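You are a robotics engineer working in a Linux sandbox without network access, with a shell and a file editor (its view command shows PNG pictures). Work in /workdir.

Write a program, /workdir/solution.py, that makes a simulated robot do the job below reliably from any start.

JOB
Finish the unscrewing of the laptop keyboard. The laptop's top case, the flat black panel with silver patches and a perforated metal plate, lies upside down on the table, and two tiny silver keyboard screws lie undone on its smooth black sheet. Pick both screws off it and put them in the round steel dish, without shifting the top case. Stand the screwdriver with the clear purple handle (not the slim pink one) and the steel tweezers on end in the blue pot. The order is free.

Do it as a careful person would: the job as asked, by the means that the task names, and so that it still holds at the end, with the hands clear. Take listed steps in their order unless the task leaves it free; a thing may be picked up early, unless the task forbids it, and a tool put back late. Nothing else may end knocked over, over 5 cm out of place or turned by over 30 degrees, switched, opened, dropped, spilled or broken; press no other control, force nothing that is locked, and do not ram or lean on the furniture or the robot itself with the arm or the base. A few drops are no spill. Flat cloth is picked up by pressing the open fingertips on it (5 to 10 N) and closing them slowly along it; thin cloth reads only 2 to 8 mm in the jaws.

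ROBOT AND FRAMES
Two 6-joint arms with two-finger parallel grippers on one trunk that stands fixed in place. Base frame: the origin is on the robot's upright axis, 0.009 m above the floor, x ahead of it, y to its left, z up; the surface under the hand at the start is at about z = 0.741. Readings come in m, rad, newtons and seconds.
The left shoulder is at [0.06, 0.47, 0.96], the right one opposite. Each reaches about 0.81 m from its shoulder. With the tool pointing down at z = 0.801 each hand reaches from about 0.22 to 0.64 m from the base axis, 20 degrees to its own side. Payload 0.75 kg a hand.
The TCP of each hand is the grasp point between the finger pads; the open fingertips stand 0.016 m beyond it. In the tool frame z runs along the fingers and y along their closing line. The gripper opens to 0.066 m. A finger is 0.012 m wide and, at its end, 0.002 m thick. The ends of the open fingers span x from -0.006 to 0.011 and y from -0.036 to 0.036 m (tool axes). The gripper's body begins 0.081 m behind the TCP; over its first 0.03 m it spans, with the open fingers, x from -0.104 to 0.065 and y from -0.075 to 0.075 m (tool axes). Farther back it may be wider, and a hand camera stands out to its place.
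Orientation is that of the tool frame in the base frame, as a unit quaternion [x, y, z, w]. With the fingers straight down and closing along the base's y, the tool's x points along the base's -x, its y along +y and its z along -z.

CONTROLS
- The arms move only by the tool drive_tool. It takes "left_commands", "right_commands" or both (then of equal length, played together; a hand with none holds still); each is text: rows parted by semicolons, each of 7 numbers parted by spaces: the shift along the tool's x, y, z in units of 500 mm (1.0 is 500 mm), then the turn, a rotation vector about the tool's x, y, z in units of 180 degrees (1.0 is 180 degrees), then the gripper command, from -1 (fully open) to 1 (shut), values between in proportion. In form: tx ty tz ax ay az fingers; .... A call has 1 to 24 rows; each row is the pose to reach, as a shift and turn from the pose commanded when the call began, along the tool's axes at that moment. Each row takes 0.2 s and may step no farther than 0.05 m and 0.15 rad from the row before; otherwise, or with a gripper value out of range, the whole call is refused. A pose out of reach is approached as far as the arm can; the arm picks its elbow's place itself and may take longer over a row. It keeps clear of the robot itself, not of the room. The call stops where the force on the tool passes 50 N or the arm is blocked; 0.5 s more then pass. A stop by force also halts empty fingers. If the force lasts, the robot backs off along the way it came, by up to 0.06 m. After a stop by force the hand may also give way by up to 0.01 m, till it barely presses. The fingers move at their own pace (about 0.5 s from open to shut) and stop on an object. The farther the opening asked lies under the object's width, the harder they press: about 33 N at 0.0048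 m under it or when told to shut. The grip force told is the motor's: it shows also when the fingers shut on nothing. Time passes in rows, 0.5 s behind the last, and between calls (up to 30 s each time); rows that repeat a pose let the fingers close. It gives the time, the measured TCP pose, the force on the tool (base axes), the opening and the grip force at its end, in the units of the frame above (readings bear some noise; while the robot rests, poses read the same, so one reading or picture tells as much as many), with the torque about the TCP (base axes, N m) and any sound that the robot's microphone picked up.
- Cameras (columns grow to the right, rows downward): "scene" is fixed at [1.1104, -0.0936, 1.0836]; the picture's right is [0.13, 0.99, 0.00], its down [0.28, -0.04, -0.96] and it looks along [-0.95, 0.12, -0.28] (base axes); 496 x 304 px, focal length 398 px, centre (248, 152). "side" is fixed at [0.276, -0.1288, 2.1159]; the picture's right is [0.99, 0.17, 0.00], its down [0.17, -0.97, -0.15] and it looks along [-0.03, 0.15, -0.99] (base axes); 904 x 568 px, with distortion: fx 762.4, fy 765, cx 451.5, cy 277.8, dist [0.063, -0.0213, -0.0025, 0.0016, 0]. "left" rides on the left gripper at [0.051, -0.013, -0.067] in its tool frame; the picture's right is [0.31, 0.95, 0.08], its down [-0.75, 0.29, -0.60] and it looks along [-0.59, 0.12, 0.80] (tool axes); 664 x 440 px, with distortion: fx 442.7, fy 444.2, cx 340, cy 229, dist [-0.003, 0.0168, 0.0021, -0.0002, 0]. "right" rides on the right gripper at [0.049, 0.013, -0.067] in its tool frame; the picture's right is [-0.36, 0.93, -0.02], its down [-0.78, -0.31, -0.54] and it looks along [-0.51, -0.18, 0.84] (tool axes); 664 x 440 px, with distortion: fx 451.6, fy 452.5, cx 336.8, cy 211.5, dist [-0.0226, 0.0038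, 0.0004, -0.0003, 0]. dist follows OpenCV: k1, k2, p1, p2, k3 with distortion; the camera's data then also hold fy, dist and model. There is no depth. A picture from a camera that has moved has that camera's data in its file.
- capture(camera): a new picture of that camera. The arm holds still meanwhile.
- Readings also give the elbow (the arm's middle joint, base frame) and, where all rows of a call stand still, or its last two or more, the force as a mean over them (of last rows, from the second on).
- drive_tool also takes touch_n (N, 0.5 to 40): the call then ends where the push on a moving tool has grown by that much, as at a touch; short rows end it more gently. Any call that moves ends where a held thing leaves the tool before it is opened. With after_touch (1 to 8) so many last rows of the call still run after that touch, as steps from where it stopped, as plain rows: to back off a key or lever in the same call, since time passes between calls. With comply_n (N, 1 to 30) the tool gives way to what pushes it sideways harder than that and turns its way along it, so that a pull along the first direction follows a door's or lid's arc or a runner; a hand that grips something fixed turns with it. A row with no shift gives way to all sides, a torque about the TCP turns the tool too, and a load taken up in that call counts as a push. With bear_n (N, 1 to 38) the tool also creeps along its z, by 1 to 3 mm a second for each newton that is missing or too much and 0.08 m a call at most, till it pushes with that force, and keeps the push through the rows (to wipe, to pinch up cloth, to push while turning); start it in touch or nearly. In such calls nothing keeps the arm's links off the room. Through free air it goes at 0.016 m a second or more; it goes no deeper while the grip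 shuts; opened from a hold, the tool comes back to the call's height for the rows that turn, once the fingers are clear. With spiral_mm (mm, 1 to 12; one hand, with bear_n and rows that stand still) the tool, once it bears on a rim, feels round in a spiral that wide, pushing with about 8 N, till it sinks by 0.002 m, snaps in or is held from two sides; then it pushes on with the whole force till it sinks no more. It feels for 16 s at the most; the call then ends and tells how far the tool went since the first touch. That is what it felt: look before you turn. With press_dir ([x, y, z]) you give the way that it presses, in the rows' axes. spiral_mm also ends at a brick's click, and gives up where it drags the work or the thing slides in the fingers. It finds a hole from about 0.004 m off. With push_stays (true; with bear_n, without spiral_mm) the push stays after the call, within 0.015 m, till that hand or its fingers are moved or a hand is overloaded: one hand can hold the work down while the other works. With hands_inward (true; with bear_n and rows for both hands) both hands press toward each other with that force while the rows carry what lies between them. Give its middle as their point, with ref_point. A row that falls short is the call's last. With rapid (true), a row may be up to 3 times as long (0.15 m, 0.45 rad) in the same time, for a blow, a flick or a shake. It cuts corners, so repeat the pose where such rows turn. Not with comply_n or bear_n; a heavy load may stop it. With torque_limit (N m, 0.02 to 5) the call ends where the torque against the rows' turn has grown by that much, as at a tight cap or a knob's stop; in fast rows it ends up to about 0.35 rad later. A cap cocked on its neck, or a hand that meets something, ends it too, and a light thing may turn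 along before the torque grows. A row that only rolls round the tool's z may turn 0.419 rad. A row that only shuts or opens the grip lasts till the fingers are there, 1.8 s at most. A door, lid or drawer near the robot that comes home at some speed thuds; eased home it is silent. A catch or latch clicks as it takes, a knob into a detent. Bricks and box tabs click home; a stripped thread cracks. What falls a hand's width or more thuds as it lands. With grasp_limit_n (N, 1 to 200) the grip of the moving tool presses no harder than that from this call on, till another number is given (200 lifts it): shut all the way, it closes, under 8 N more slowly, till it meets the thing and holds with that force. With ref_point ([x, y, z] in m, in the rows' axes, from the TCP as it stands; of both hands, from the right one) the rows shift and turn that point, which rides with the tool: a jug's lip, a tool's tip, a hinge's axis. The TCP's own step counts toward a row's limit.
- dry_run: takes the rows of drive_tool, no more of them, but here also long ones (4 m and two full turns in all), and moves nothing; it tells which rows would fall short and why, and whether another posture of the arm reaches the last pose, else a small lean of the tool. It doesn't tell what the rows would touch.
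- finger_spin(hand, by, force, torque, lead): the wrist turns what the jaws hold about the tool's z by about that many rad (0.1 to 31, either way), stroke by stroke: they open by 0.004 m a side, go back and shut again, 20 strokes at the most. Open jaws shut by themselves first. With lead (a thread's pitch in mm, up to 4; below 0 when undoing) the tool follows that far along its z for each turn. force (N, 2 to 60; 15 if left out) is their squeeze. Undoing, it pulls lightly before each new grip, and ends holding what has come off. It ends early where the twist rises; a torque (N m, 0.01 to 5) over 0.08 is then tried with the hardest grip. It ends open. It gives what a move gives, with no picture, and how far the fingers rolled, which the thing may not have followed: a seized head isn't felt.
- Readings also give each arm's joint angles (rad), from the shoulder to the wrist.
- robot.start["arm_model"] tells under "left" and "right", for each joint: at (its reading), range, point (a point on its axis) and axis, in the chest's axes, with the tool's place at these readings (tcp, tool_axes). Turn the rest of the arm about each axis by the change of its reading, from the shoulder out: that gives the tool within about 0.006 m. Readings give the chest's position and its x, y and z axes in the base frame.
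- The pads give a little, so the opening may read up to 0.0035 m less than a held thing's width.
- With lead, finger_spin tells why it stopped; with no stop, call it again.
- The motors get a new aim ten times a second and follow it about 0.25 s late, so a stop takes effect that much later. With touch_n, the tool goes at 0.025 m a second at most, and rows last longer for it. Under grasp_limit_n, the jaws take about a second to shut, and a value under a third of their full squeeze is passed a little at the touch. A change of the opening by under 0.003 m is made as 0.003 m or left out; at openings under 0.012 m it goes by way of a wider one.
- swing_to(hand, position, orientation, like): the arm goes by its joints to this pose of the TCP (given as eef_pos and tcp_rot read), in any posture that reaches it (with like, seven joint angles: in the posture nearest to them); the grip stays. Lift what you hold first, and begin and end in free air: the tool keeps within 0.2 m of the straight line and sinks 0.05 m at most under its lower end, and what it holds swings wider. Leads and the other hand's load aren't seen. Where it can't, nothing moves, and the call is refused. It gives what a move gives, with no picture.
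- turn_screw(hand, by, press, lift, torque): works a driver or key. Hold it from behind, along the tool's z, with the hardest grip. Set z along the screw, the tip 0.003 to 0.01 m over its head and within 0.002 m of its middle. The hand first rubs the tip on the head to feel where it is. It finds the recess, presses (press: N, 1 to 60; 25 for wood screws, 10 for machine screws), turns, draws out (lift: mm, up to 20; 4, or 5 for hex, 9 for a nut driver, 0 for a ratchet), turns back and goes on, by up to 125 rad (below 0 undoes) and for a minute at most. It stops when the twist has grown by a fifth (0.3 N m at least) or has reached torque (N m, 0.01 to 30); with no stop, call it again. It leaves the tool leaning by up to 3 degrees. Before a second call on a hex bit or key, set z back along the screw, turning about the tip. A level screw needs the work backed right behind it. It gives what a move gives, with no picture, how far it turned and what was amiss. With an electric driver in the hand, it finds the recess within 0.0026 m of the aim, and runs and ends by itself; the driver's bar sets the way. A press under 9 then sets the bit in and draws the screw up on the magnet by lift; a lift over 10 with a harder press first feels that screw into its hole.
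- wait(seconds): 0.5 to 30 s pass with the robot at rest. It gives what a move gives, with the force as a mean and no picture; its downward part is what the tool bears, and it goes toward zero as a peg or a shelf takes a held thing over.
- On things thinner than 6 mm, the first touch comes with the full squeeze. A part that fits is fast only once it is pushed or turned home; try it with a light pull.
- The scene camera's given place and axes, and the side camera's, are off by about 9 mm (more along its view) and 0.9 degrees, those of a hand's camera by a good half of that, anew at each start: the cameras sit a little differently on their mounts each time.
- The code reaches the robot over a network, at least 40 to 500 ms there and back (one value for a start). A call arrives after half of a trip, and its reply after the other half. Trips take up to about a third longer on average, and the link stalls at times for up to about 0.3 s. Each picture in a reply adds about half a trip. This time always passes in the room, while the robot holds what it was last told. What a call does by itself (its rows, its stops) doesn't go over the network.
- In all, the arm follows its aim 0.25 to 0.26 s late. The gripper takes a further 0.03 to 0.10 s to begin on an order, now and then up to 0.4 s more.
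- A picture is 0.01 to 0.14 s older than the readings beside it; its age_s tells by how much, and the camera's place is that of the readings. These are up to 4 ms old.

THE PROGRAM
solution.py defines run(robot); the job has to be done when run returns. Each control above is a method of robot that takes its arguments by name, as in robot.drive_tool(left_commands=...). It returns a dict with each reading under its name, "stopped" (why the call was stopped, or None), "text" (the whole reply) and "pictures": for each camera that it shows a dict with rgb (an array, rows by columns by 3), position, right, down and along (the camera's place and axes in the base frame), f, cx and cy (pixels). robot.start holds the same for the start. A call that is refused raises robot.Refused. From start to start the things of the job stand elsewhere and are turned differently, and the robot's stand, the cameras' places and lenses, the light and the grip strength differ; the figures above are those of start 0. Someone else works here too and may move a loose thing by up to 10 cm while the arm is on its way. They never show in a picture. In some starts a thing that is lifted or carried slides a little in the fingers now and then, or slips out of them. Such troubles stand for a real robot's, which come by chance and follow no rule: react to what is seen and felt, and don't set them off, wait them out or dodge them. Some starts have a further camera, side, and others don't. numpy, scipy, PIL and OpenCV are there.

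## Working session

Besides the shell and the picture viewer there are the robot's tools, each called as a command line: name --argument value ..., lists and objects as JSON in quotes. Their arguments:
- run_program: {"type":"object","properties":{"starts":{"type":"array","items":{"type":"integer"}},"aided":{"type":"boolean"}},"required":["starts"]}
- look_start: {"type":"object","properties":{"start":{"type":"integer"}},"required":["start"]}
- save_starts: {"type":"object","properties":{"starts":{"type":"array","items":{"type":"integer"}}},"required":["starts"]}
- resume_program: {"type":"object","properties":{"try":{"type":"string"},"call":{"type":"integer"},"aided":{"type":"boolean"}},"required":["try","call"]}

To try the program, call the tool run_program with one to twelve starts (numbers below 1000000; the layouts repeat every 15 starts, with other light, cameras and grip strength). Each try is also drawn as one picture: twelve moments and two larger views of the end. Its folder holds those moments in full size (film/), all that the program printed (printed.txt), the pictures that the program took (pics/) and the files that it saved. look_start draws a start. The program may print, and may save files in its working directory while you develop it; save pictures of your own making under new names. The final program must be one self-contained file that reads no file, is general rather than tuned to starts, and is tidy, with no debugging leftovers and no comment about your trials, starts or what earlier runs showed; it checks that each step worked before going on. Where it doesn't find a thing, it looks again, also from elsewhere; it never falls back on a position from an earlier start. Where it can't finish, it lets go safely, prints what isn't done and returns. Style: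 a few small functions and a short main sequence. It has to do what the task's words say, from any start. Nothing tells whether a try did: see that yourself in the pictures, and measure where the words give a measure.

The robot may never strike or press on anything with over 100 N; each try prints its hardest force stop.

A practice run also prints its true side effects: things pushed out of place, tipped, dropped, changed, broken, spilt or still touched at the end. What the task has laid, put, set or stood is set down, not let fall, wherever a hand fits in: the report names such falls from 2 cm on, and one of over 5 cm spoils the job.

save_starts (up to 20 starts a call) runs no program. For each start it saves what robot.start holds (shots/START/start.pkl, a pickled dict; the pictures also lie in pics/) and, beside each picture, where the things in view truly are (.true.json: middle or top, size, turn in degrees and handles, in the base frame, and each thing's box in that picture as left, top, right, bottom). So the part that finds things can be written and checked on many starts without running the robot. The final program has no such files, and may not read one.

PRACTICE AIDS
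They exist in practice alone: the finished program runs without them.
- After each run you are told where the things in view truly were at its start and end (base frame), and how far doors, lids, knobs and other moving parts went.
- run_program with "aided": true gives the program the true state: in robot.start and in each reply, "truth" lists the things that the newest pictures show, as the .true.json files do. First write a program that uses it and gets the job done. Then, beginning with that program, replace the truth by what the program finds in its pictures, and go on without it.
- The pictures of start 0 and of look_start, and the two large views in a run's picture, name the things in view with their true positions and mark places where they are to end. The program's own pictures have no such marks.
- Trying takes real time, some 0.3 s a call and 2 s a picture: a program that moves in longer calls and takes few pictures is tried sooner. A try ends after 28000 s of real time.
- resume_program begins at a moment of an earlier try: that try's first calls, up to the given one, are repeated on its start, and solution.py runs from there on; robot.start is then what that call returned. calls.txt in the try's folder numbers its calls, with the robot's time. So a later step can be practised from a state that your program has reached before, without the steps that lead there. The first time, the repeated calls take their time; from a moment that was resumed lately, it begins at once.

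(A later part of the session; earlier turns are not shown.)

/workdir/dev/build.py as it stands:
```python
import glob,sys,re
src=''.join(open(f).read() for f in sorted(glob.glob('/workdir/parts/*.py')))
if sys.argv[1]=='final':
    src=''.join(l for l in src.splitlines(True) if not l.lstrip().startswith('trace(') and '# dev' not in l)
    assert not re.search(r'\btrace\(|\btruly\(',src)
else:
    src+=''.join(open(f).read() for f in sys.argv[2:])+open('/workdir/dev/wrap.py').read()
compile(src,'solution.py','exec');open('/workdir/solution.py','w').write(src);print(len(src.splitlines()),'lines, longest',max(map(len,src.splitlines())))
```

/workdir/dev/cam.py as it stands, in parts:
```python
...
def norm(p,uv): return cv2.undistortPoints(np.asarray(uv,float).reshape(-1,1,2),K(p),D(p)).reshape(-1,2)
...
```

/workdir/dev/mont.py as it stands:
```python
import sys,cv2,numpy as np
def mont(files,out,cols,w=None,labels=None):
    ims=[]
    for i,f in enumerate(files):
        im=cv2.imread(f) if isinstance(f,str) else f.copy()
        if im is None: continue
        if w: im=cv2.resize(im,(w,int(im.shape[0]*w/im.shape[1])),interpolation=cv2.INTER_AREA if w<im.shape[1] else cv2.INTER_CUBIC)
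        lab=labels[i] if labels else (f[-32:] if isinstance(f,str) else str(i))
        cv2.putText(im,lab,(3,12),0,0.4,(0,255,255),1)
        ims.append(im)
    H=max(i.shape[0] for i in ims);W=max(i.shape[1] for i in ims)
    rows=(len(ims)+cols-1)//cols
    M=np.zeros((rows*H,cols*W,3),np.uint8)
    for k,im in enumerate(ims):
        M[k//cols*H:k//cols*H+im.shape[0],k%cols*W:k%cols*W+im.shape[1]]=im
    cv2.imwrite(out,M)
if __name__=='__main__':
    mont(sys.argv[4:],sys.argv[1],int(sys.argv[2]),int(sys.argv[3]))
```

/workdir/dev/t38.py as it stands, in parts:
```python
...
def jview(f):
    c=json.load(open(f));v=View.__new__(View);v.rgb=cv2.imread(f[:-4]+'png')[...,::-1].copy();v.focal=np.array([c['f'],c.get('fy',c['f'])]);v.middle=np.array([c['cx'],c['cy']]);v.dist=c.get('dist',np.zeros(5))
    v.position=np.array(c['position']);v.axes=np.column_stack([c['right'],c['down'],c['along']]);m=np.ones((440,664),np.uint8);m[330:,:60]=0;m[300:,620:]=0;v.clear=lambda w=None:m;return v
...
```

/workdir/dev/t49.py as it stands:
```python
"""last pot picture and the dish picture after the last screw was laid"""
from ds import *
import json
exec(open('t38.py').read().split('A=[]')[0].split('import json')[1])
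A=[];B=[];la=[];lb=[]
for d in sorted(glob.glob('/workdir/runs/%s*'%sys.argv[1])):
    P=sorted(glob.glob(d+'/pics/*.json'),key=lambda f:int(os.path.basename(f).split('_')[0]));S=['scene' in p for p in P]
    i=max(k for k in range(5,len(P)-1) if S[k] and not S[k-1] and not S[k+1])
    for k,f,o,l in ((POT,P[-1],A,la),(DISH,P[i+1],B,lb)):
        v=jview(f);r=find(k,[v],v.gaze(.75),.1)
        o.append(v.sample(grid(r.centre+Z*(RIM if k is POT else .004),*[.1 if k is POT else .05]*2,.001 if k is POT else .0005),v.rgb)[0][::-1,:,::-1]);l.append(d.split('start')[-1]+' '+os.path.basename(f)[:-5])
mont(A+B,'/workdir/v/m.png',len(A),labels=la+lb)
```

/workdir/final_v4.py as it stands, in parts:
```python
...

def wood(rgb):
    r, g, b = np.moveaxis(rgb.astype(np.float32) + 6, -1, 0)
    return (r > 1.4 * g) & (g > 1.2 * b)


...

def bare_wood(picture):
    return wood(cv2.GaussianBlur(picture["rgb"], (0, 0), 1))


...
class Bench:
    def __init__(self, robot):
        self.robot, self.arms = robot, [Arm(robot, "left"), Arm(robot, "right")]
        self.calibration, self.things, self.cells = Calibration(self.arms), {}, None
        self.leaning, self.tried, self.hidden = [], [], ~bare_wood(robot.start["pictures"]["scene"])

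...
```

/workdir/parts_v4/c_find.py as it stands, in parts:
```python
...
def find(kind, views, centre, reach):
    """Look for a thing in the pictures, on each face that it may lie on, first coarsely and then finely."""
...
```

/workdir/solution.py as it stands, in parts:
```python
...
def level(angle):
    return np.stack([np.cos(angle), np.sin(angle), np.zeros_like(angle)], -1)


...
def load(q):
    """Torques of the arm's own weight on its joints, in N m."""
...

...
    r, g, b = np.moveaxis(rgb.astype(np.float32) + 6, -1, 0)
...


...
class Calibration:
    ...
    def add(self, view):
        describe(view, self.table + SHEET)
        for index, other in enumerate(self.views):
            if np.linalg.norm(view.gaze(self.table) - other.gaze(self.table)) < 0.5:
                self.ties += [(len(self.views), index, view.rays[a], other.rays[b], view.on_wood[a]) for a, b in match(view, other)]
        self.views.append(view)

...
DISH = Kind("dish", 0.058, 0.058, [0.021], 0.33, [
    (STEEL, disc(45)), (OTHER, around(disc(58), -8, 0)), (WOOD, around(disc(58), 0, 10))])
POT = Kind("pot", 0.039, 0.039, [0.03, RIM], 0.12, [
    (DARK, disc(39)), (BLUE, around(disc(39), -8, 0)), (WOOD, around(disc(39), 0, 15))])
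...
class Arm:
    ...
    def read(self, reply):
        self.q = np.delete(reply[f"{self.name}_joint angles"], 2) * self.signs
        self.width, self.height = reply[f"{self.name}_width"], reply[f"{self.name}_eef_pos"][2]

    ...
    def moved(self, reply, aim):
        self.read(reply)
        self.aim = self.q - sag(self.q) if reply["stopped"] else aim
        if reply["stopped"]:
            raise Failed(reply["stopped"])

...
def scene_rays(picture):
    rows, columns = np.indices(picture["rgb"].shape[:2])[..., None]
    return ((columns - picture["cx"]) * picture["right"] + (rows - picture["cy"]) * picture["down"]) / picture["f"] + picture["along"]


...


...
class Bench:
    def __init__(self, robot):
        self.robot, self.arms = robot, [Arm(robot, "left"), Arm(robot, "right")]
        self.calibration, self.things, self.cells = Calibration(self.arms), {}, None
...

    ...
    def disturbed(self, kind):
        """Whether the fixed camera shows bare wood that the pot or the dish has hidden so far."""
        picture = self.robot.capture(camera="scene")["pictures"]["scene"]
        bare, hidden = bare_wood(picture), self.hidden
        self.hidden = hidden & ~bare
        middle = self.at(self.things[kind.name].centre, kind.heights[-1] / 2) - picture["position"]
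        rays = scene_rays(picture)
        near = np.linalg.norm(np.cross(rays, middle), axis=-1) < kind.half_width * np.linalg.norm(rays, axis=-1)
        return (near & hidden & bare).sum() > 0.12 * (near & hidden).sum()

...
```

```bash
cd /workdir && cp -r parts parts_v4 && python3 - <<'E'
import glob
def rep(a,b):
    n=0
    for f in glob.glob('/workdir/parts/*.py'):
        s=open(f).read()
        if a in s:
            n+=s.count(a);open(f,'w').write(s.replace(a,b))
    assert n==1,(a,n)
rep('def wood(rgb):','def wood(rgb, slack=0.0):')
rep('return (r > 1.4 * g) & (g > 1.2 * b)','return (r > (1.4 - slack) * g) & (g > (1.2 - slack) * b)')
rep('''def bare_wood(picture):
    return wood(cv2.GaussianBlur(picture["rgb"], (0, 0), 1))''','''def bare_wood(picture, slack=0.0):
    return wood(cv2.GaussianBlur(picture["rgb"], (0, 0), 1), slack)''')
rep('~bare_wood(robot.start["pictures"]["scene"])','~bare_wood(robot.start["pictures"]["scene"], slack=0.15)')
E
python3 dev/build.py final && cp solution.py final_v5.py && diff final_v4.py final_v5.py
cd dev && cat > t62.py <<'E'
import sys,json,pickle;sys.path.insert(0,'/workdir')
from solution import *
from PIL import Image
def pic(f):
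    j=json.load(open(f));p={k:np.array(v) if isinstance(v,list) else v for k,v in j.items()}
    p['rgb']=np.array(Image.open(f[:-5]+'.png').convert('RGB'));return p
still={True:[],False:[]};moved={}
for d,pot,dish,L in pickle.load(open('/tmp/t60.pkl','rb')):
    p0=pic(d+'/pics/000_scene.json');H=[~bare_wood(p0),~bare_wood(p0,.15)];first=set()
    for f,isd in L:
        p=pic(f);k=DISH if isd else POT;bare=bare_wood(p)
        middle=(dish if isd else pot)*[1,1,0]+Z*(.75+k.heights[-1]/2)-p['position'];rays=scene_rays(p)
        near=np.linalg.norm(np.cross(rays,middle),axis=-1)<k.half_width*np.linalg.norm(rays,axis=-1)
        sh=lambda b:[(near&h&b).sum()/max(1,(near&h).sum()) for h in H]
        still[isd].append(sh(bare))
        if isd not in first:
            first.add(isd);px=lambda m:p['f']*np.array([m@p['down'],m@p['right']])/(m@p['along'])
            for r in (.02,.03,.05):
                for a in range(0,360,45):
                    s=np.int32(np.round(px(middle+r*level(np.radians(a)))-px(middle)))
                    moved.setdefault((k.name,r),[]).append(sh(np.roll(bare,s,(0,1))))
        H=[h&~bare for h in H]
for k,v in still.items(): print('unmoved', 'dish' if k else 'pot','worst share old/new',np.max(v,0).round(3))
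for k,v in moved.items(): print('picture shifted',k,'caught old/new',(np.array(v)>.12).mean(0).round(2),'new with limit .08',(np.array(v)[:,1]>.08).mean().round(2))
E
python3 t62.py
```

```text
1086 lines, longest 137
114c114
< def wood(rgb):
---
> def wood(rgb, slack=0.0):
116c116
<     return (r > 1.4 * g) & (g > 1.2 * b)
---
>     return (r > (1.4 - slack) * g) & (g > (1.2 - slack) * b)
617,618c617,618
< def bare_wood(picture):
<     return wood(cv2.GaussianBlur(picture["rgb"], (0, 0), 1))
---
> def bare_wood(picture, slack=0.0):
>     return wood(cv2.GaussianBlur(picture["rgb"], (0, 0), 1), slack)
642c642
<         self.leaning, self.tried, self.hidden = [], [], ~bare_wood(robot.start["pictures"]["scene"])
---
>         self.leaning, self.tried, self.hidden = [], [], ~bare_wood(robot.start["pictures"]["scene"], slack=0.15)
unmoved dish worst share old/new [0.13  0.019]
unmoved pot worst share old/new [0.065 0.045]
picture shifted ('dish', 0.02) caught old/new [0.58 0.46] new with limit .08 0.65
picture shifted ('dish', 0.03) caught old/new [0.73 0.69] new with limit .08 0.81
picture shifted ('dish', 0.05) caught old/new [0.84 0.83] new with limit .08 0.88
picture shifted ('pot', 0.02) caught old/new [0.44 0.4 ] new with limit .08 0.5
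picture shifted ('pot', 0.03) caught old/new [0.67 0.65] new with limit .08 0.72
picture shifted ('pot', 0.05) caught old/new [0.86 0.85] new with limit .08 0.88
```

```bash
cd /workdir && sed -i 's/\.sum() > 0\.12 \* (near & hidden)/.sum() > 0.09 * (near \& hidden)/' parts/*.py && python3 dev/build.py final && cp solution.py final_v5.py && diff final_v4.py final_v5.py | tail -4 && grep -cE "trace|truly\(|# dev|LEAN|open\(|imwrite" solution.py; python3 -c "import solution; print('imports')"
```

```text
1086 lines, longest 137
769c769
<         return (near & hidden & bare).sum() > 0.12 * (near & hidden).sum()
---
>         return (near & hidden & bare).sum() > 0.09 * (near & hidden).sum()
0
imports
```

run_program --starts '[218,219,220,221,222,223,224,225]'

```text
start 218: the program ran to its end; ended at 541 s after 347 calls; force stops 0; side effects: none; picture: runs/040_start218/film.png
truly, at the start (base frame, m): steel screw dish middle [0.265, 0.019, 0.752], turned -94.0 degrees; clear purple screwdriver middle [0.426, 0.147, 0.746], turned -50.0 degrees; blue tool pot middle [0.442, 0.026, 0.783], turned 88.0 degrees; steel tweezers middle [0.475, -0.157, 0.741], turned -81.0 degrees; keyboard ribbon end middle [0.384, -0.253, 0.762], turned to -0.0 degrees (shut 0.0, open 80.0); keyboard ribbon fold middle [0.369, -0.253, 0.757], turned to -1.6 degrees (shut 0.0, open 80.0); keyboard ribbon root middle [0.358, -0.253, 0.752], turned to -1.8 degrees (shut 0.0, open 80.0); touchpad ribbon end middle [0.375, -0.178, 0.756], turned to -0.0 degrees (shut 0.0, open 80.0); touchpad ribbon fold middle [0.359, -0.193, 0.751], turned to -0.0 degrees (shut 0.0, open 80.0); touchpad ribbon root middle [0.364, -0.221, 0.749], turned to -0.5 degrees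 (shut 0.0, open 80.0); silver foil tape middle [0.315, -0.277, 0.747], turned to -0.0 degrees (shut 0.0, open 150.0); laptop top case middle [0.294, -0.251, 0.745], turned -100.0 degrees; old laptop keyboard middle [0.287, -0.251, 0.744], turned -100.0 degrees; tweezer leaf middle [0.475, -0.152, 0.746], turned to -0.0 degrees (shut 0.0, open 3.0); right laptop speaker middle [0.585, 0.056, 0.747], turned -95.0 degrees; yellow-capped precision screwdriver middle [0.654, -0.175, 0.746], turned 11.0 degrees
truly, at the end (base frame, m): steel screw dish middle [0.265, 0.022, 0.752], turned -94.0 degrees; clear purple screwdriver middle [0.447, 0.017, 0.798], turned 156.0 degrees; blue tool pot middle [0.442, 0.026, 0.783], turned 88.0 degrees; steel tweezers middle [0.452, 0.026, 0.795], turned -122.0 degrees; keyboard ribbon end middle [0.384, -0.254, 0.762], turned to -0.2 degrees (shut 0.0, open 80.0); silver foil tape middle [0.315, -0.278, 0.747], turned to -0.0 degrees (shut 0.0, open 150.0); keyboard ribbon fold middle [0.369, -0.254, 0.757], turned to -2.1 degrees (shut 0.0, open 80.0); keyboard ribbon root middle [0.358, -0.254, 0.752], turned to -2.3 degrees (shut 0.0, open 80.0)
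truly, parts that move: keyboard ribbon end turns from 0 (shut) to 80 (open) degrees: -0 at the start, -0.2 to -0 on the way, -0.2 at the end; keyboard ribbon fold turns from 0 (shut) to 80 (open) degrees: -1.6 at the start, -2.1 to -1.6 on the way, -2.1 at the end; keyboard ribbon root turns from 0 (shut) to 80 (open) degrees: -1.8 at the start, -2.3 to -1.8 on the way, -2.3 at the end; touchpad ribbon end turns from 0 (shut) to 80 (open) degrees: -0 at the start, -0.1 to -0 on the way, -0.1 at the end; touchpad ribbon fold turns from 0 (shut) to 80 (open) degrees: -0 at the start, -0.3 to -0 on the way, -0.3 at the end; touchpad ribbon root turns from 0 (shut) to 80 (open) degrees: -0.5 at the start, -0.9 to -0.5 on the way, -0.9 at the end; silver foil tape turns from 0 (shut) to 150 (open) degrees: -0 at the start, -0 to -0 on the way, -0 at the end; tweezer leaf turns from 0 (shut) to 3 (open) degrees: -0 at the start, -0 to 1.3 on the way, -0 at the end
Done.

start 219: the program ran to its end; ended at 451 s after 337 calls; force stops 0; side effects: none; picture: runs/040_start219/film.png
truly, at the start (base frame, m): steel screw dish middle [0.36, 0.025, 0.766], turned 94.0 degrees; clear purple screwdriver middle [0.373, 0.166, 0.76], turned -145.0 degrees; blue tool pot middle [0.499, 0.167, 0.797], turned 120.0 degrees; steel tweezers middle [0.518, -0.176, 0.755], turned -81.0 degrees; old laptop keyboard middle [0.326, -0.208, 0.757], turned -99.0 degrees; touchpad ribbon fold middle [0.397, -0.149, 0.765], turned to -0.0 degrees (shut 0.0, open 80.0); laptop top case middle [0.333, -0.208, 0.759], turned -99.0 degrees; touchpad ribbon end middle [0.413, -0.133, 0.769], turned to -0.0 degrees (shut 0.0, open 80.0); silver foil tape middle [0.355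, -0.234, 0.761], turned to -0.0 degrees (shut 0.0, open 150.0); touchpad ribbon root middle [0.403, -0.176, 0.763], turned to -0.5 degrees (shut 0.0, open 80.0); keyboard ribbon root middle [0.397, -0.208, 0.766], turned to -1.8 degrees (shut 0.0, open 80.0); keyboard ribbon fold middle [0.408, -0.208, 0.771], turned to -1.6 degrees (shut 0.0, open 80.0); keyboard ribbon end middle [0.423, -0.208, 0.776], turned to -0.0 degrees (shut 0.0, open 80.0); left laptop speaker middle [0.605, 0.223, 0.761], turned -77.0 degrees; right laptop speaker middle [0.626, 0.105, 0.761], turned -77.0 degrees; tweezer leaf middle [0.517, -0.171, 0.759], turned to -0.0 degrees (shut 0.0, open 3.0)
truly, at the end (base frame, m): steel screw dish middle [0.357, 0.028, 0.766], turned 94.0 degrees; clear purple screwdriver middle [0.504, 0.159, 0.812], turned 154.0 degrees; blue tool pot middle [0.499, 0.167, 0.797], turned 120.0 degrees; steel tweezers middle [0.484, 0.151, 0.819], turned 61.0 degrees; silver foil tape middle [0.355, -0.233, 0.761], turned to -0.0 degrees (shut 0.0, open 150.0)
truly, parts that move: touchpad ribbon fold turns from 0 (shut) to 80 (open) degrees: -0 at the start, -0.5 to -0 on the way, -0.5 at the end; touchpad ribbon end turns from 0 (shut) to 80 (open) degrees: -0 at the start, -0.1 to -0 on the way, -0.1 at the end; silver foil tape turns from 0 (shut) to 150 (open) degrees: -0 at the start, -0 to -0 on the way, -0 at the end; touchpad ribbon root turns from 0 (shut) to 80 (open) degrees: -0.5 at the start, -1 to -0.5 on the way, -1 at the end; keyboard ribbon root turns from 0 (shut) to 80 (open) degrees: -1.8 at the start, -2.6 to -1.8 on the way, -2.6 at the end; keyboard ribbon fold turns from 0 (shut) to 80 (open) degrees: -1.6 at the start, -2.4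 to -1.6 on the way, -2.4 at the end; keyboard ribbon end turns from 0 (shut) to 80 (open) degrees: -0 at the start, -0.3 to -0 on the way, -0.3 at the end; tweezer leaf turns from 0 (shut) to 3 (open) degrees: -0 at the start, -0 to 1.7 on the way, -0 at the end
Done.

start 220: the program ran to its end; ended at 463 s after 331 calls; force stops 0; side effects: none; picture: runs/040_start220/film.png
truly, at the start (base frame, m): keyboard screw middle [0.457, 0.561, 0.767], turned 149.0 degrees; steel screw dish middle [0.368, 0.671, 0.771], turned 59.0 degrees; keyboard screw middle [0.503, 0.508, 0.767], turned 148.0 degrees; clear purple screwdriver middle [0.182, 0.838, 0.765], turned -50.0 degrees; blue tool pot middle [0.417, 0.827, 0.802], turned -92.0 degrees; steel tweezers middle [0.643, 0.766, 0.76], turned 124.0 degrees; old laptop keyboard middle [0.563, 0.549, 0.763], turned -34.0 degrees; laptop top case middle [0.566, 0.556, 0.764], turned -34.0 degrees; silver foil tape middle [0.599, 0.565, 0.766], turned to -0.0 degrees (shut 0.0, open 150.0); touchpad ribbon fold middle [0.539, 0.638, 0.77], turned to -0.0 degrees (shut 0.0, open 80.0); touchpad ribbon end middle [0.531, 0.659, 0.775], turned to -0.0 degrees (shut 0.0, open 80.0); touchpad ribbon root middle [0.566, 0.632, 0.768], turned to -0.5 degrees (shut 0.0, open 80.0); keyboard ribbon root middle [0.593, 0.614, 0.771], turned to -1.8 degrees (shut 0.0, open 80.0); keyboard ribbon fold middle [0.598, 0.624, 0.776], turned to -1.6 degrees (shut 0.0, open 80.0); keyboard ribbon end middle [0.604, 0.637, 0.781], turned to -0.0 degrees (shut 0.0, open 80.0)
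truly, at the end (base frame, m): steel screw dish middle [0.369, 0.67, 0.771], turned 59.0 degrees; clear purple screwdriver middle [0.406, 0.826, 0.817], turned 49.0 degrees; blue tool pot middle [0.417, 0.827, 0.802], turned -92.0 degrees; steel tweezers middle [0.423, 0.834, 0.814], turned -141.0 degrees; old laptop keyboard middle [0.563, 0.55, 0.763], turned -34.0 degrees
truly, parts that move: silver foil tape turns from 0 (shut) to 150 (open) degrees: -0 at the start, -0 to -0 on the way, -0 at the end; touchpad ribbon fold turns from 0 (shut) to 80 (open) degrees: -0 at the start, -0.3 to -0 on the way, -0.3 at the end; touchpad ribbon end turns from 0 (shut) to 80 (open) degrees: -0 at the start, -0 to -0 on the way, -0 at the end; touchpad ribbon root turns from 0 (shut) to 80 (open) degrees: -0.5 at the start, -0.9 to -0.5 on the way, -0.9 at the end; keyboard ribbon root turns from 0 (shut) to 80 (open) degrees: -1.8 at the start, -2.3 to -1.8 on the way, -2.3 at the end; keyboard ribbon fold turns from 0 (shut) to 80 (open) degrees: -1.6 at the start, -2.1 to -1.6 on the way, -2.1 at the end; keyboard ribbon end turns from 0 (shut) to 80 (open) degrees: -0 at the start, -0.2 to -0 on the way, -0.2 at the end; laptop screen lid turns from 0 (shut) to 130 (open) degrees: 94.2 at the start, 94.2 to 94.2 on the way, 94.2 at the end
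Done.

start 221: the program ran to its end; ended at 496 s after 283 calls; force stops 0; side effects: none; picture: runs/040_start221/film.png
truly, at the start (base frame, m): steel screw dish middle [0.539, -0.503, 0.77], turned 44.0 degrees; clear purple screwdriver middle [0.723, -0.276, 0.764], turned 49.0 degrees; blue tool pot middle [0.801, -0.524, 0.802], turned -101.0 degrees; steel tweezers middle [0.657, -0.718, 0.76], turned 6.0 degrees
truly, at the end (base frame, m): steel screw dish middle [0.54, -0.506, 0.77], turned 44.0 degrees; clear purple screwdriver middle [0.809, -0.53, 0.817], turned -177.0 degrees; blue tool pot middle [0.801, -0.524, 0.802], turned -101.0 degrees; steel tweezers middle [0.795, -0.527, 0.812], turned -6.0 degrees; old laptop keyboard middle [0.422, -0.703, 0.762], turned -129.0 degrees
truly, parts that move: touchpad ribbon fold turns from 0 (shut) to 80 (open) degrees: -0 at the start, -0.5 to -0 on the way, -0.5 at the end; touchpad ribbon root turns from 0 (shut) to 80 (open) degrees: -0.5 at the start, -1.1 to -0.5 on the way, -1.1 at the end; keyboard ribbon fold turns from 0 (shut) to 80 (open) degrees: -1.6 at the start, -2.4 to -1.6 on the way, -2.4 at the end; keyboard ribbon root turns from 0 (shut) to 80 (open) degrees: -1.8 at the start, -2.6 to -1.8 on the way, -2.6 at the end; silver foil tape turns from 0 (shut) to 150 (open) degrees: -0 at the start, -0 to -0 on the way, -0 at the end; keyboard ribbon end turns from 0 (shut) to 80 (open) degrees: -0 at the start, -0.3 to -0 on the way, -0.3 at the end; touchpad ribbon end turns from 0 (shut) to 80 (open) degrees: -0 at the start, -0.1 to -0 on the way, -0.1 at the end; tweezer leaf turns from 0 (shut) to 3 (open) degrees: -0 at the start, -0 to 0.2 on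 the way, -0 at the end
Done.

start 222: the program ran to its end; ended at 485 s after 341 calls; force stops 0; side effects: none; picture: runs/040_start222/film.png
truly, at the start (base frame, m): steel screw dish middle [0.351, -0.014, 0.758], turned 41.0 degrees; clear purple screwdriver middle [0.535, 0.237, 0.751], turned 55.0 degrees; blue tool pot middle [0.498, 0.049, 0.789], turned -124.0 degrees; steel tweezers middle [0.589, -0.255, 0.747], turned -166.0 degrees; old laptop keyboard middle [0.37, -0.278, 0.749], turned -96.0 degrees; laptop top case middle [0.377, -0.277, 0.751], turned -96.0 degrees; silver foil tape middle [0.4, -0.302, 0.753], turned to -0.0 degrees (shut 0.0, open 150.0); keyboard ribbon fold middle [0.452, -0.274, 0.762], turned to -1.6 degrees (shut 0.0, open 80.0); keyboard ribbon root middle [0.441, -0.274, 0.758], turned to -1.8 degrees (shut 0.0, open 80.0); keyboard ribbon end middle [0.467, -0.273, 0.768], turned to -0.0 degrees (shut 0.0, open 80.0); touchpad ribbon fold middle [0.437, -0.215, 0.757], turned to -0.0 degrees (shut 0.0, open 80.0); touchpad ribbon root middle [0.445, -0.242, 0.754], turned to -0.5 degrees (shut 0.0, open 80.0); touchpad ribbon end middle [0.452, -0.198, 0.761], turned to -0.0 degrees (shut 0.0, open 80.0); tweezer leaf middle [0.594, -0.253, 0.751], turned to -0.0 degrees (shut 0.0, open 3.0); left laptop speaker middle [0.663, 0.083, 0.753], turned -41.0 degrees
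truly, at the end (base frame, m): keyboard screw middle [0.354, -0.002, 0.752], turned -20.0 degrees; steel screw dish middle [0.353, -0.013, 0.758], turned 41.0 degrees; clear purple screwdriver middle [0.499, 0.04, 0.804], turned 128.0 degrees; blue tool pot middle [0.498, 0.049, 0.789], turned -124.0 degrees; steel tweezers middle [0.51, 0.047, 0.801], turned -127.0 degrees; silver foil tape middle [0.4, -0.302, 0.753], turned to -0.0 degrees (shut 0.0, open 150.0); old laptop keyboard middle [0.37, -0.277, 0.749], turned -96.0 degrees; laptop top case middle [0.377, -0.277, 0.751], turned -96.0 degrees; keyboard ribbon end middle [0.467, -0.273, 0.767], turned to -0.2 degrees (shut 0.0, open 80.0); keyboard ribbon fold middle [0.452, -0.273, 0.762], turned to -2.1 degrees (shut 0.0, open 80.0); keyboard ribbon root middle [0.441, -0.274, 0.758], turned to -2.2 degrees (shut 0.0, open 80.0)
truly, parts that move: silver foil tape turns from 0 (shut) to 150 (open) degrees: -0 at the start, -0 to -0 on the way, -0 at the end; keyboard ribbon fold turns from 0 (shut) to 80 (open) degrees: -1.6 at the start, -2.1 to -1.6 on the way, -2.1 at the end; keyboard ribbon root turns from 0 (shut) to 80 (open) degrees: -1.8 at the start, -2.2 to -1.8 on the way, -2.2 at the end; keyboard ribbon end turns from 0 (shut) to 80 (open) degrees: -0 at the start, -0.2 to -0 on the way, -0.2 at the end; touchpad ribbon fold turns from 0 (shut) to 80 (open) degrees: -0 at the start, -0.3 to -0 on the way, -0.3 at the end; touchpad ribbon root turns from 0 (shut) to 80 (open) degrees: -0.5 at the start, -0.8 to -0.5 on the way, -0.8 at the end; touchpad ribbon end turns from 0 (shut) to 80 (open) degrees: -0 at the start, -0 to -0 on the way, -0 at the end; tweezer leaf turns from 0 (shut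) to 3 (open) degrees: -0 at the start, -0 to 1.9 on the way, -0 at the end
Done.

start 223: the program ran to its end; ended at 657 s after 381 calls; force stops 0; side effects: none; picture: runs/040_start223/film.png
truly, at the start (base frame, m): steel screw dish middle [0.39, 0.023, 0.762], turned -79.0 degrees; clear purple screwdriver middle [0.405, 0.16, 0.756], turned 129.0 degrees; blue tool pot middle [0.564, 0.123, 0.793], turned 119.0 degrees; steel tweezers middle [0.544, -0.201, 0.751], turned 100.0 degrees; touchpad ribbon fold middle [0.419, -0.177, 0.761], turned to -0.0 degrees (shut 0.0, open 80.0); old laptop keyboard middle [0.351, -0.239, 0.754], turned -97.0 degrees; touchpad ribbon end middle [0.434, -0.161, 0.766], turned to -0.0 degrees (shut 0.0, open 80.0); laptop top case middle [0.358, -0.239, 0.755], turned -97.0 degrees; touchpad ribbon root middle [0.426, -0.205, 0.759], turned to -0.5 degrees (shut 0.0, open 80.0); keyboard ribbon fold middle [0.433, -0.236, 0.767], turned to -1.6 degrees (shut 0.0, open 80.0); keyboard ribbon end middle [0.447, -0.236, 0.772], turned to -0.0 degrees (shut 0.0, open 80.0); keyboard ribbon root middle [0.422, -0.237, 0.762], turned to -1.8 degrees (shut 0.0, open 80.0); silver foil tape middle [0.38, -0.264, 0.757], turned to -0.0 degrees (shut 0.0, open 150.0); tweezer leaf middle [0.545, -0.206, 0.756], turned to -0.0 degrees (shut 0.0, open 3.0); right laptop speaker middle [0.656, 0.069, 0.758], turned -90.0 degrees; left laptop speaker middle [0.663, 0.189, 0.758], turned -90.0 degrees
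truly, at the end (base frame, m): steel screw dish middle [0.394, 0.022, 0.762], turned -79.0 degrees; clear purple screwdriver middle [0.574, 0.123, 0.809], turned 143.0 degrees; blue tool pot middle [0.564, 0.122, 0.793], turned 119.0 degrees; steel tweezers middle [0.565, 0.115, 0.805], turned 65.0 degrees; silver foil tape middle [0.38, -0.264, 0.757], turned to -0.0 degrees (shut 0.0, open 150.0); keyboard ribbon end middle [0.448, -0.236, 0.772], turned to -0.2 degrees (shut 0.0, open 80.0)
truly, parts that move: touchpad ribbon fold turns from 0 (shut) to 80 (open) degrees: -0 at the start, -0.4 to -0 on the way, -0.4 at the end; touchpad ribbon end turns from 0 (shut) to 80 (open) degrees: -0 at the start, -0.1 to -0 on the way, -0.1 at the end; touchpad ribbon root turns from 0 (shut) to 80 (open) degrees: -0.5 at the start, -1 to -0.5 on the way, -1 at the end; keyboard ribbon fold turns from 0 (shut) to 80 (open) degrees: -1.6 at the start, -2.3 to -1.6 on the way, -2.3 at the end; keyboard ribbon end turns from 0 (shut) to 80 (open) degrees: -0 at the start, -0.2 to -0 on the way, -0.2 at the end; keyboard ribbon root turns from 0 (shut) to 80 (open) degrees: -1.8 at the start, -2.5 to -1.8 on the way, -2.5 at the end; silver foil tape turns from 0 (shut) to 150 (open) degrees: -0 at the start, -0 to -0 on the way, -0 at the end; tweezer leaf turns from 0 (shut) to 3 (open) degrees: -0 at the start, -0 to 1.6 on the way, -0 at the end
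tweezers into the pot: stopped in row 7 (right hand): the held thing left the tool; the commanded pose is now the measured one
Done.

start 224: the program ran to its end; ended at 467 s after 351 calls; force stops 0; side effects: none; picture: runs/040_start224/film.png
truly, at the start (base frame, m): steel screw dish middle [0.259, 0.068, 0.764], turned -82.0 degrees; clear purple screwdriver middle [0.306, 0.185, 0.758], turned -161.0 degrees; blue tool pot middle [0.446, 0.144, 0.795], turned 174.0 degrees; steel tweezers middle [0.5, -0.055, 0.753], turned -79.0 degrees; touchpad ribbon end middle [0.374, -0.103, 0.767], turned to -0.0 degrees (shut 0.0, open 80.0); touchpad ribbon fold middle [0.362, -0.122, 0.763], turned to -0.0 degrees (shut 0.0, open 80.0); keyboard ribbon end middle [0.4, -0.175, 0.774], turned to -0.0 degrees (shut 0.0, open 80.0); keyboard ribbon fold middle [0.386, -0.178, 0.769], turned to -1.6 degrees (shut 0.0, open 80.0); touchpad ribbon root middle [0.374, -0.148, 0.761], turned to -0.5 degrees (shut 0.0, open 80.0); keyboard ribbon root middle [0.375, -0.18, 0.764], turned to -1.8 degrees (shut 0.0, open 80.0); laptop top case middle [0.312, -0.193, 0.757], turned -87.0 degrees; silver foil tape middle [0.339, -0.214, 0.759], turned to -0.0 degrees (shut 0.0, open 150.0); old laptop keyboard middle [0.305, -0.194, 0.755], turned -87.0 degrees; tweezer leaf middle [0.499, -0.05, 0.757], turned to -0.0 degrees (shut 0.0, open 3.0); yellow-capped precision screwdriver middle [0.653, -0.071, 0.758], turned 14.0 degrees; right laptop speaker middle [0.567, 0.133, 0.759], turned -71.0 degrees
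truly, at the end (base frame, m): steel screw dish middle [0.258, 0.064, 0.764], turned -81.0 degrees; clear purple screwdriver middle [0.45, 0.136, 0.81], turned 151.0 degrees; blue tool pot middle [0.446, 0.144, 0.795], turned 174.0 degrees; steel tweezers middle [0.455, 0.144, 0.806], turned -122.0 degrees
truly, parts that move: touchpad ribbon end turns from 0 (shut) to 80 (open) degrees: -0 at the start, -0 to -0 on the way, -0 at the end; touchpad ribbon fold turns from 0 (shut) to 80 (open) degrees: -0 at the start, -0.3 to -0 on the way, -0.3 at the end; keyboard ribbon end turns from 0 (shut) to 80 (open) degrees: -0 at the start, -0.2 to -0 on the way, -0.2 at the end; keyboard ribbon fold turns from 0 (shut) to 80 (open) degrees: -1.6 at the start, -2.1 to -1.6 on the way, -2.1 at the end; touchpad ribbon root turns from 0 (shut) to 80 (open) degrees: -0.5 at the start, -0.8 to -0.5 on the way, -0.8 at the end; keyboard ribbon root turns from 0 (shut) to 80 (open) degrees: -1.8 at the start, -2.2 to -1.8 on the way, -2.2 at the end; silver foil tape turns from 0 (shut) to 150 (open) degrees: -0 at the start, -0 to -0 on the way, -0 at the end; tweezer leaf turns from 0 (shut) to 3 (open) degrees: -0 at the start, -0 to -0 on the way, -0 at the end
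Done.

start 225: the program ran to its end; ended at 486 s after 337 calls; force stops 0; side effects: none; picture: runs/040_start225/film.png
truly, at the start (base frame, m): steel screw dish middle [0.303, 0.1, 0.752], turned -54.0 degrees; clear purple screwdriver middle [0.244, 0.242, 0.746], turned -50.0 degrees; blue tool pot middle [0.48, 0.105, 0.784], turned -110.0 degrees; steel tweezers middle [0.521, -0.175, 0.742], turned -3.0 degrees; touchpad ribbon fold middle [0.389, -0.127, 0.751], turned to -0.0 degrees (shut 0.0, open 80.0); touchpad ribbon end middle [0.4, -0.107, 0.756], turned to -0.0 degrees (shut 0.0, open 80.0); keyboard ribbon end middle [0.43, -0.177, 0.762], turned to -0.0 degrees (shut 0.0, open 80.0); keyboard ribbon fold middle [0.416, -0.181, 0.757], turned to -1.6 degrees (shut 0.0, open 80.0); touchpad ribbon root middle [0.402, -0.152, 0.749], turned to -0.5 degrees (shut 0.0, open 80.0); keyboard ribbon root middle [0.405, -0.184, 0.752], turned to -1.8 degrees (shut 0.0, open 80.0); old laptop keyboard middle [0.337, -0.203, 0.744], turned -83.0 degrees; laptop top case middle [0.343, -0.201, 0.745], turned -83.0 degrees; silver foil tape middle [0.371, -0.22, 0.747], turned to -0.0 degrees (shut 0.0, open 150.0); tweezer leaf middle [0.516, -0.174, 0.746], turned to -0.0 degrees (shut 0.0, open 3.0); right laptop speaker middle [0.579, 0.163, 0.748], turned -91.0 degrees; left laptop speaker middle [0.588, 0.283, 0.748], turned -91.0 degrees
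truly, at the end (base frame, m): steel screw dish middle [0.286, 0.102, 0.752], turned -53.0 degrees; clear purple screwdriver middle [0.484, 0.099, 0.798], turned 125.0 degrees; blue tool pot middle [0.48, 0.105, 0.784], turned -110.0 degrees; steel tweezers middle [0.488, 0.104, 0.796], turned -143.0 degrees
truly, parts that move: touchpad ribbon fold turns from 0 (shut) to 80 (open) degrees: -0 at the start, -0.4 to -0 on the way, -0.4 at the end; touchpad ribbon end turns from 0 (shut) to 80 (open) degrees: -0 at the start, -0.1 to -0 on the way, -0.1 at the end; keyboard ribbon end turns from 0 (shut) to 80 (open) degrees: -0 at the start, -0.2 to -0 on the way, -0.2 at the end; keyboard ribbon fold turns from 0 (shut) to 80 (open) degrees: -1.6 at the start, -2.1 to -1.6 on the way, -2.1 at the end; touchpad ribbon root turns from 0 (shut) to 80 (open) degrees: -0.5 at the start, -0.9 to -0.5 on the way, -0.9 at the end; keyboard ribbon root turns from 0 (shut) to 80 (open) degrees: -1.8 at the start, -2.3 to -1.8 on the way, -2.3 at the end; silver foil tape turns from 0 (shut) to 150 (open) degrees: -0 at the start, -0 to -0 on the way, -0 at the end; tweezer leaf turns from 0 (shut) to 3 (open) degrees: -0 at the start, -0 to 0.1 on the way, -0 at the end
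Done.
```

```bash
cd /workdir && cd dev && python3 t49.py 040 && cd .. && python3 - <<'E'
import cv2,glob,os,numpy as np,json
d='/workdir/runs/040_start225/pics/'
S=sorted(glob.glob(d+'*scene.png'))
print([os.path.basename(s) for s in S])
j=json.load(open(S[0][:-3]+'json'));m=np.array([.3,.1,.79])-j['position'];u=int(j['cx']+j['f']*(m@j['right'])/(m@j['along']));v=int(j['cy']+j['f']*(m@j['down'])/(m@j['along']))
ims=[cv2.copyMakeBorder(cv2.imread(s),100,100,100,100,0)[v+20:v+160,u:u+200] for s in S[:4]]
ims=[cv2.resize(i,None,fx=3,fy=3,interpolation=cv2.INTER_CUBIC) for i in ims]
for i,s in zip(ims,S): cv2.putText(i,os.path.basename(s),(5,20),0,.6,(0,255,255),1)
cv2.imwrite('/workdir/v/s225.png',np.vstack([np.hstack(ims[:2]),np.hstack(ims[2:4])]))
E
grep -n "scene" runs/040_start225/calls.txt | head -3; sed -n 1,3p runs/040_start225/calls.txt | cut -c1-300
```

```text
['000_scene.png', '166_scene.png', '235_scene.png', '296_scene.png', '298_scene.png', '300_scene.png', '360_scene.png', '362_scene.png', '364_scene.png']
1 1.8 s drive_tool
2 3.8 s swing_to
3 5.2 s wait
```

View /workdir/v/m.png

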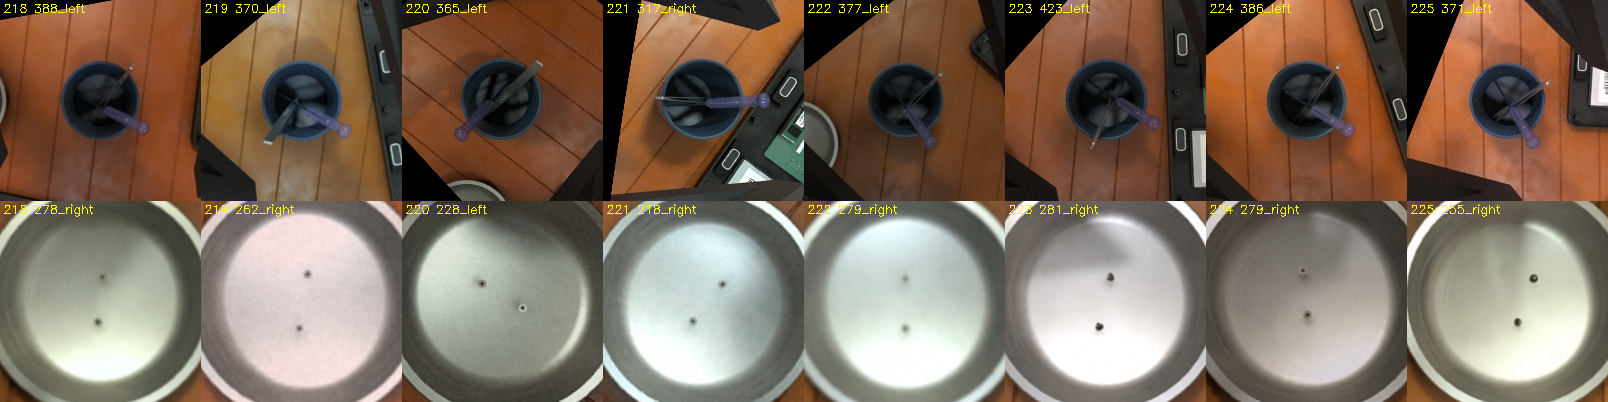

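View /workdir/v/s225.png

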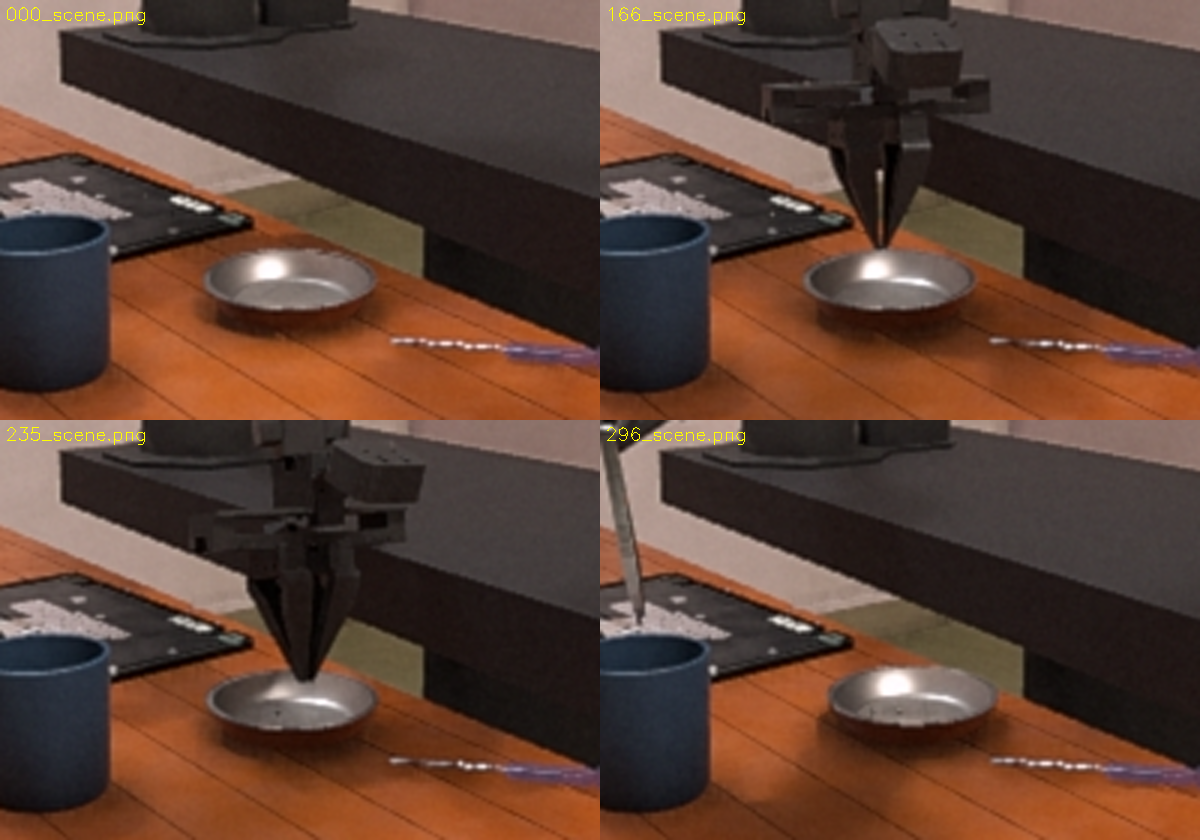

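```bash
cd /workdir && sed -n 225,258p runs/040_start225/calls.txt | cut -c1-160 | paste - - ; ls runs/040_start225; cd dev && cat > t63.py <<'E'
from ds import *
import json
exec(open('t38.py').read().split('A=[]')[0].split('import json')[1])
for f in sorted(glob.glob('/workdir/runs/040_start225/pics/*_[lr]*t.json')):
    if int(os.path.basename(f).split('_')[0])<100: continue
    v=jview(f);r=find(DISH,[v],np.array([.3,.1,.741]),.08)
    if r.score>.33: print(os.path.basename(f),(r.centre*1000).round(),round(r.score,2))
E
python3 t63.py; ls
```

```text
225 294.1 s capture	226 300.5 s swing_to
227 301.8 s wait	228 301.9 s capture
229 304.7 s swing_to	230 306.0 s wait
231 306.1 s capture	232 314.7 s drive_tool
233 317.4 s swing_to	234 319.9 s swing_to
235 320.8 s swing_to	236 322.1 s wait
237 324.6 s drive_tool	238 325.4 s drive_tool
239 325.5 s capture	240 326.4 s drive_tool
241 327.2 s drive_tool	242 328.1 s drive_tool
243 328.9 s drive_tool	244 329.7 s drive_tool
245 330.6 s drive_tool	246 331.4 s drive_tool
247 332.2 s drive_tool	248 333.1 s drive_tool
249 333.9 s drive_tool	250 334.7 s drive_tool
251 335.6 s drive_tool	252 336.4 s drive_tool
253 337.2 s drive_tool	254 339.8 s drive_tool
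255 341.9 s drive_tool	256 343.1 s swing_to
257 347.8 s drive_tool	258 352.4 s drive_tool
calls.txt
film
film.png
pics
printed.txt
solution.py
107_right.json [326.  96. 741.] 0.78
110_right.json [319.  98. 741.] 0.75
117_right.json [312.  98. 741.] 0.79
190_right.json [302.  98. 741.] 0.58
255_right.json [286. 100. 741.] 0.33
313_left.json [295. 115. 741.] 0.51
004_start0_pnp.pkl
004_start1_pnp.pkl
004_start2_pnp.pkl
005_start28_c.pkl
005_start28_m.pkl
005_start6_c.pkl
005_start6_m.pkl
006_start40_c.pkl
006_start40_m.pkl
006_start41_c.pkl
006_start41_m.pkl
006_start42_c.pkl
006_start42_m.pkl
006_start44_c.pkl
006_start44_m.pkl
006_start45_c.pkl
006_start45_m.pkl
006_start46_c.pkl
006_start46_m.pkl
006_start47_c.pkl
006_start47_m.pkl
006_start48_c.pkl
006_start48_m.pkl
006_start49_c.pkl
006_start49_m.pkl
006_start50_c.pkl
006_start50_m.pkl
006_start52_c.pkl
006_start52_m.pkl
006_start53_c.pkl
006_start53_m.pkl
007_start0_c.pkl
007_start41_c.pkl
011_start6_c.pkl
ba.py
ba0.pkl
ba2.py
bench.pkl
bn.py
build.py
cal0.py
cal1.py
cam.py
case_tpl.png
ch
col.py
col2.py
crops.py
ds.py
e1.py
e2.py
e3.py
ed.py
fing.py
fit.py
forces.npy
lag.py
lay.py
lib0.py
logs.py
mont.py
mos.py
o0.txt
o1.txt
p.sh
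pnp.py
replay.py
sheet_drop.pkl
sp
sum.py
t10.py
t11.py
t12.py
t13.py
t14.py
t15.py
t16.py
t17.py
t18.py
t19.py
t2.py
t20.py
t21.py
t22.py
t23.py
t24.py
t25.py
t26.py
t27.py
t28.py
t29.py
t3.py
t30.py
t31.py
t32.py
t33.py
t34.py
t35.py
t36.py
t37.py
t38.py
t39.py
t4.py
t40.py
t41.py
t42.py
t43.py
t44.py
t45.py
t46.py
t47.py
t48.py
t49.py
t5.py
t50.py
t51.py
t52.py
t53.py
t6.py
t60.py
t61.py
t62.py
t63.py
t7.py
t8.py
t9.py
t_find.py
wrap.py
x1.py
x2.py
x3.py
x4.py
x5.py
x6.py
x7.py
x8.py
```

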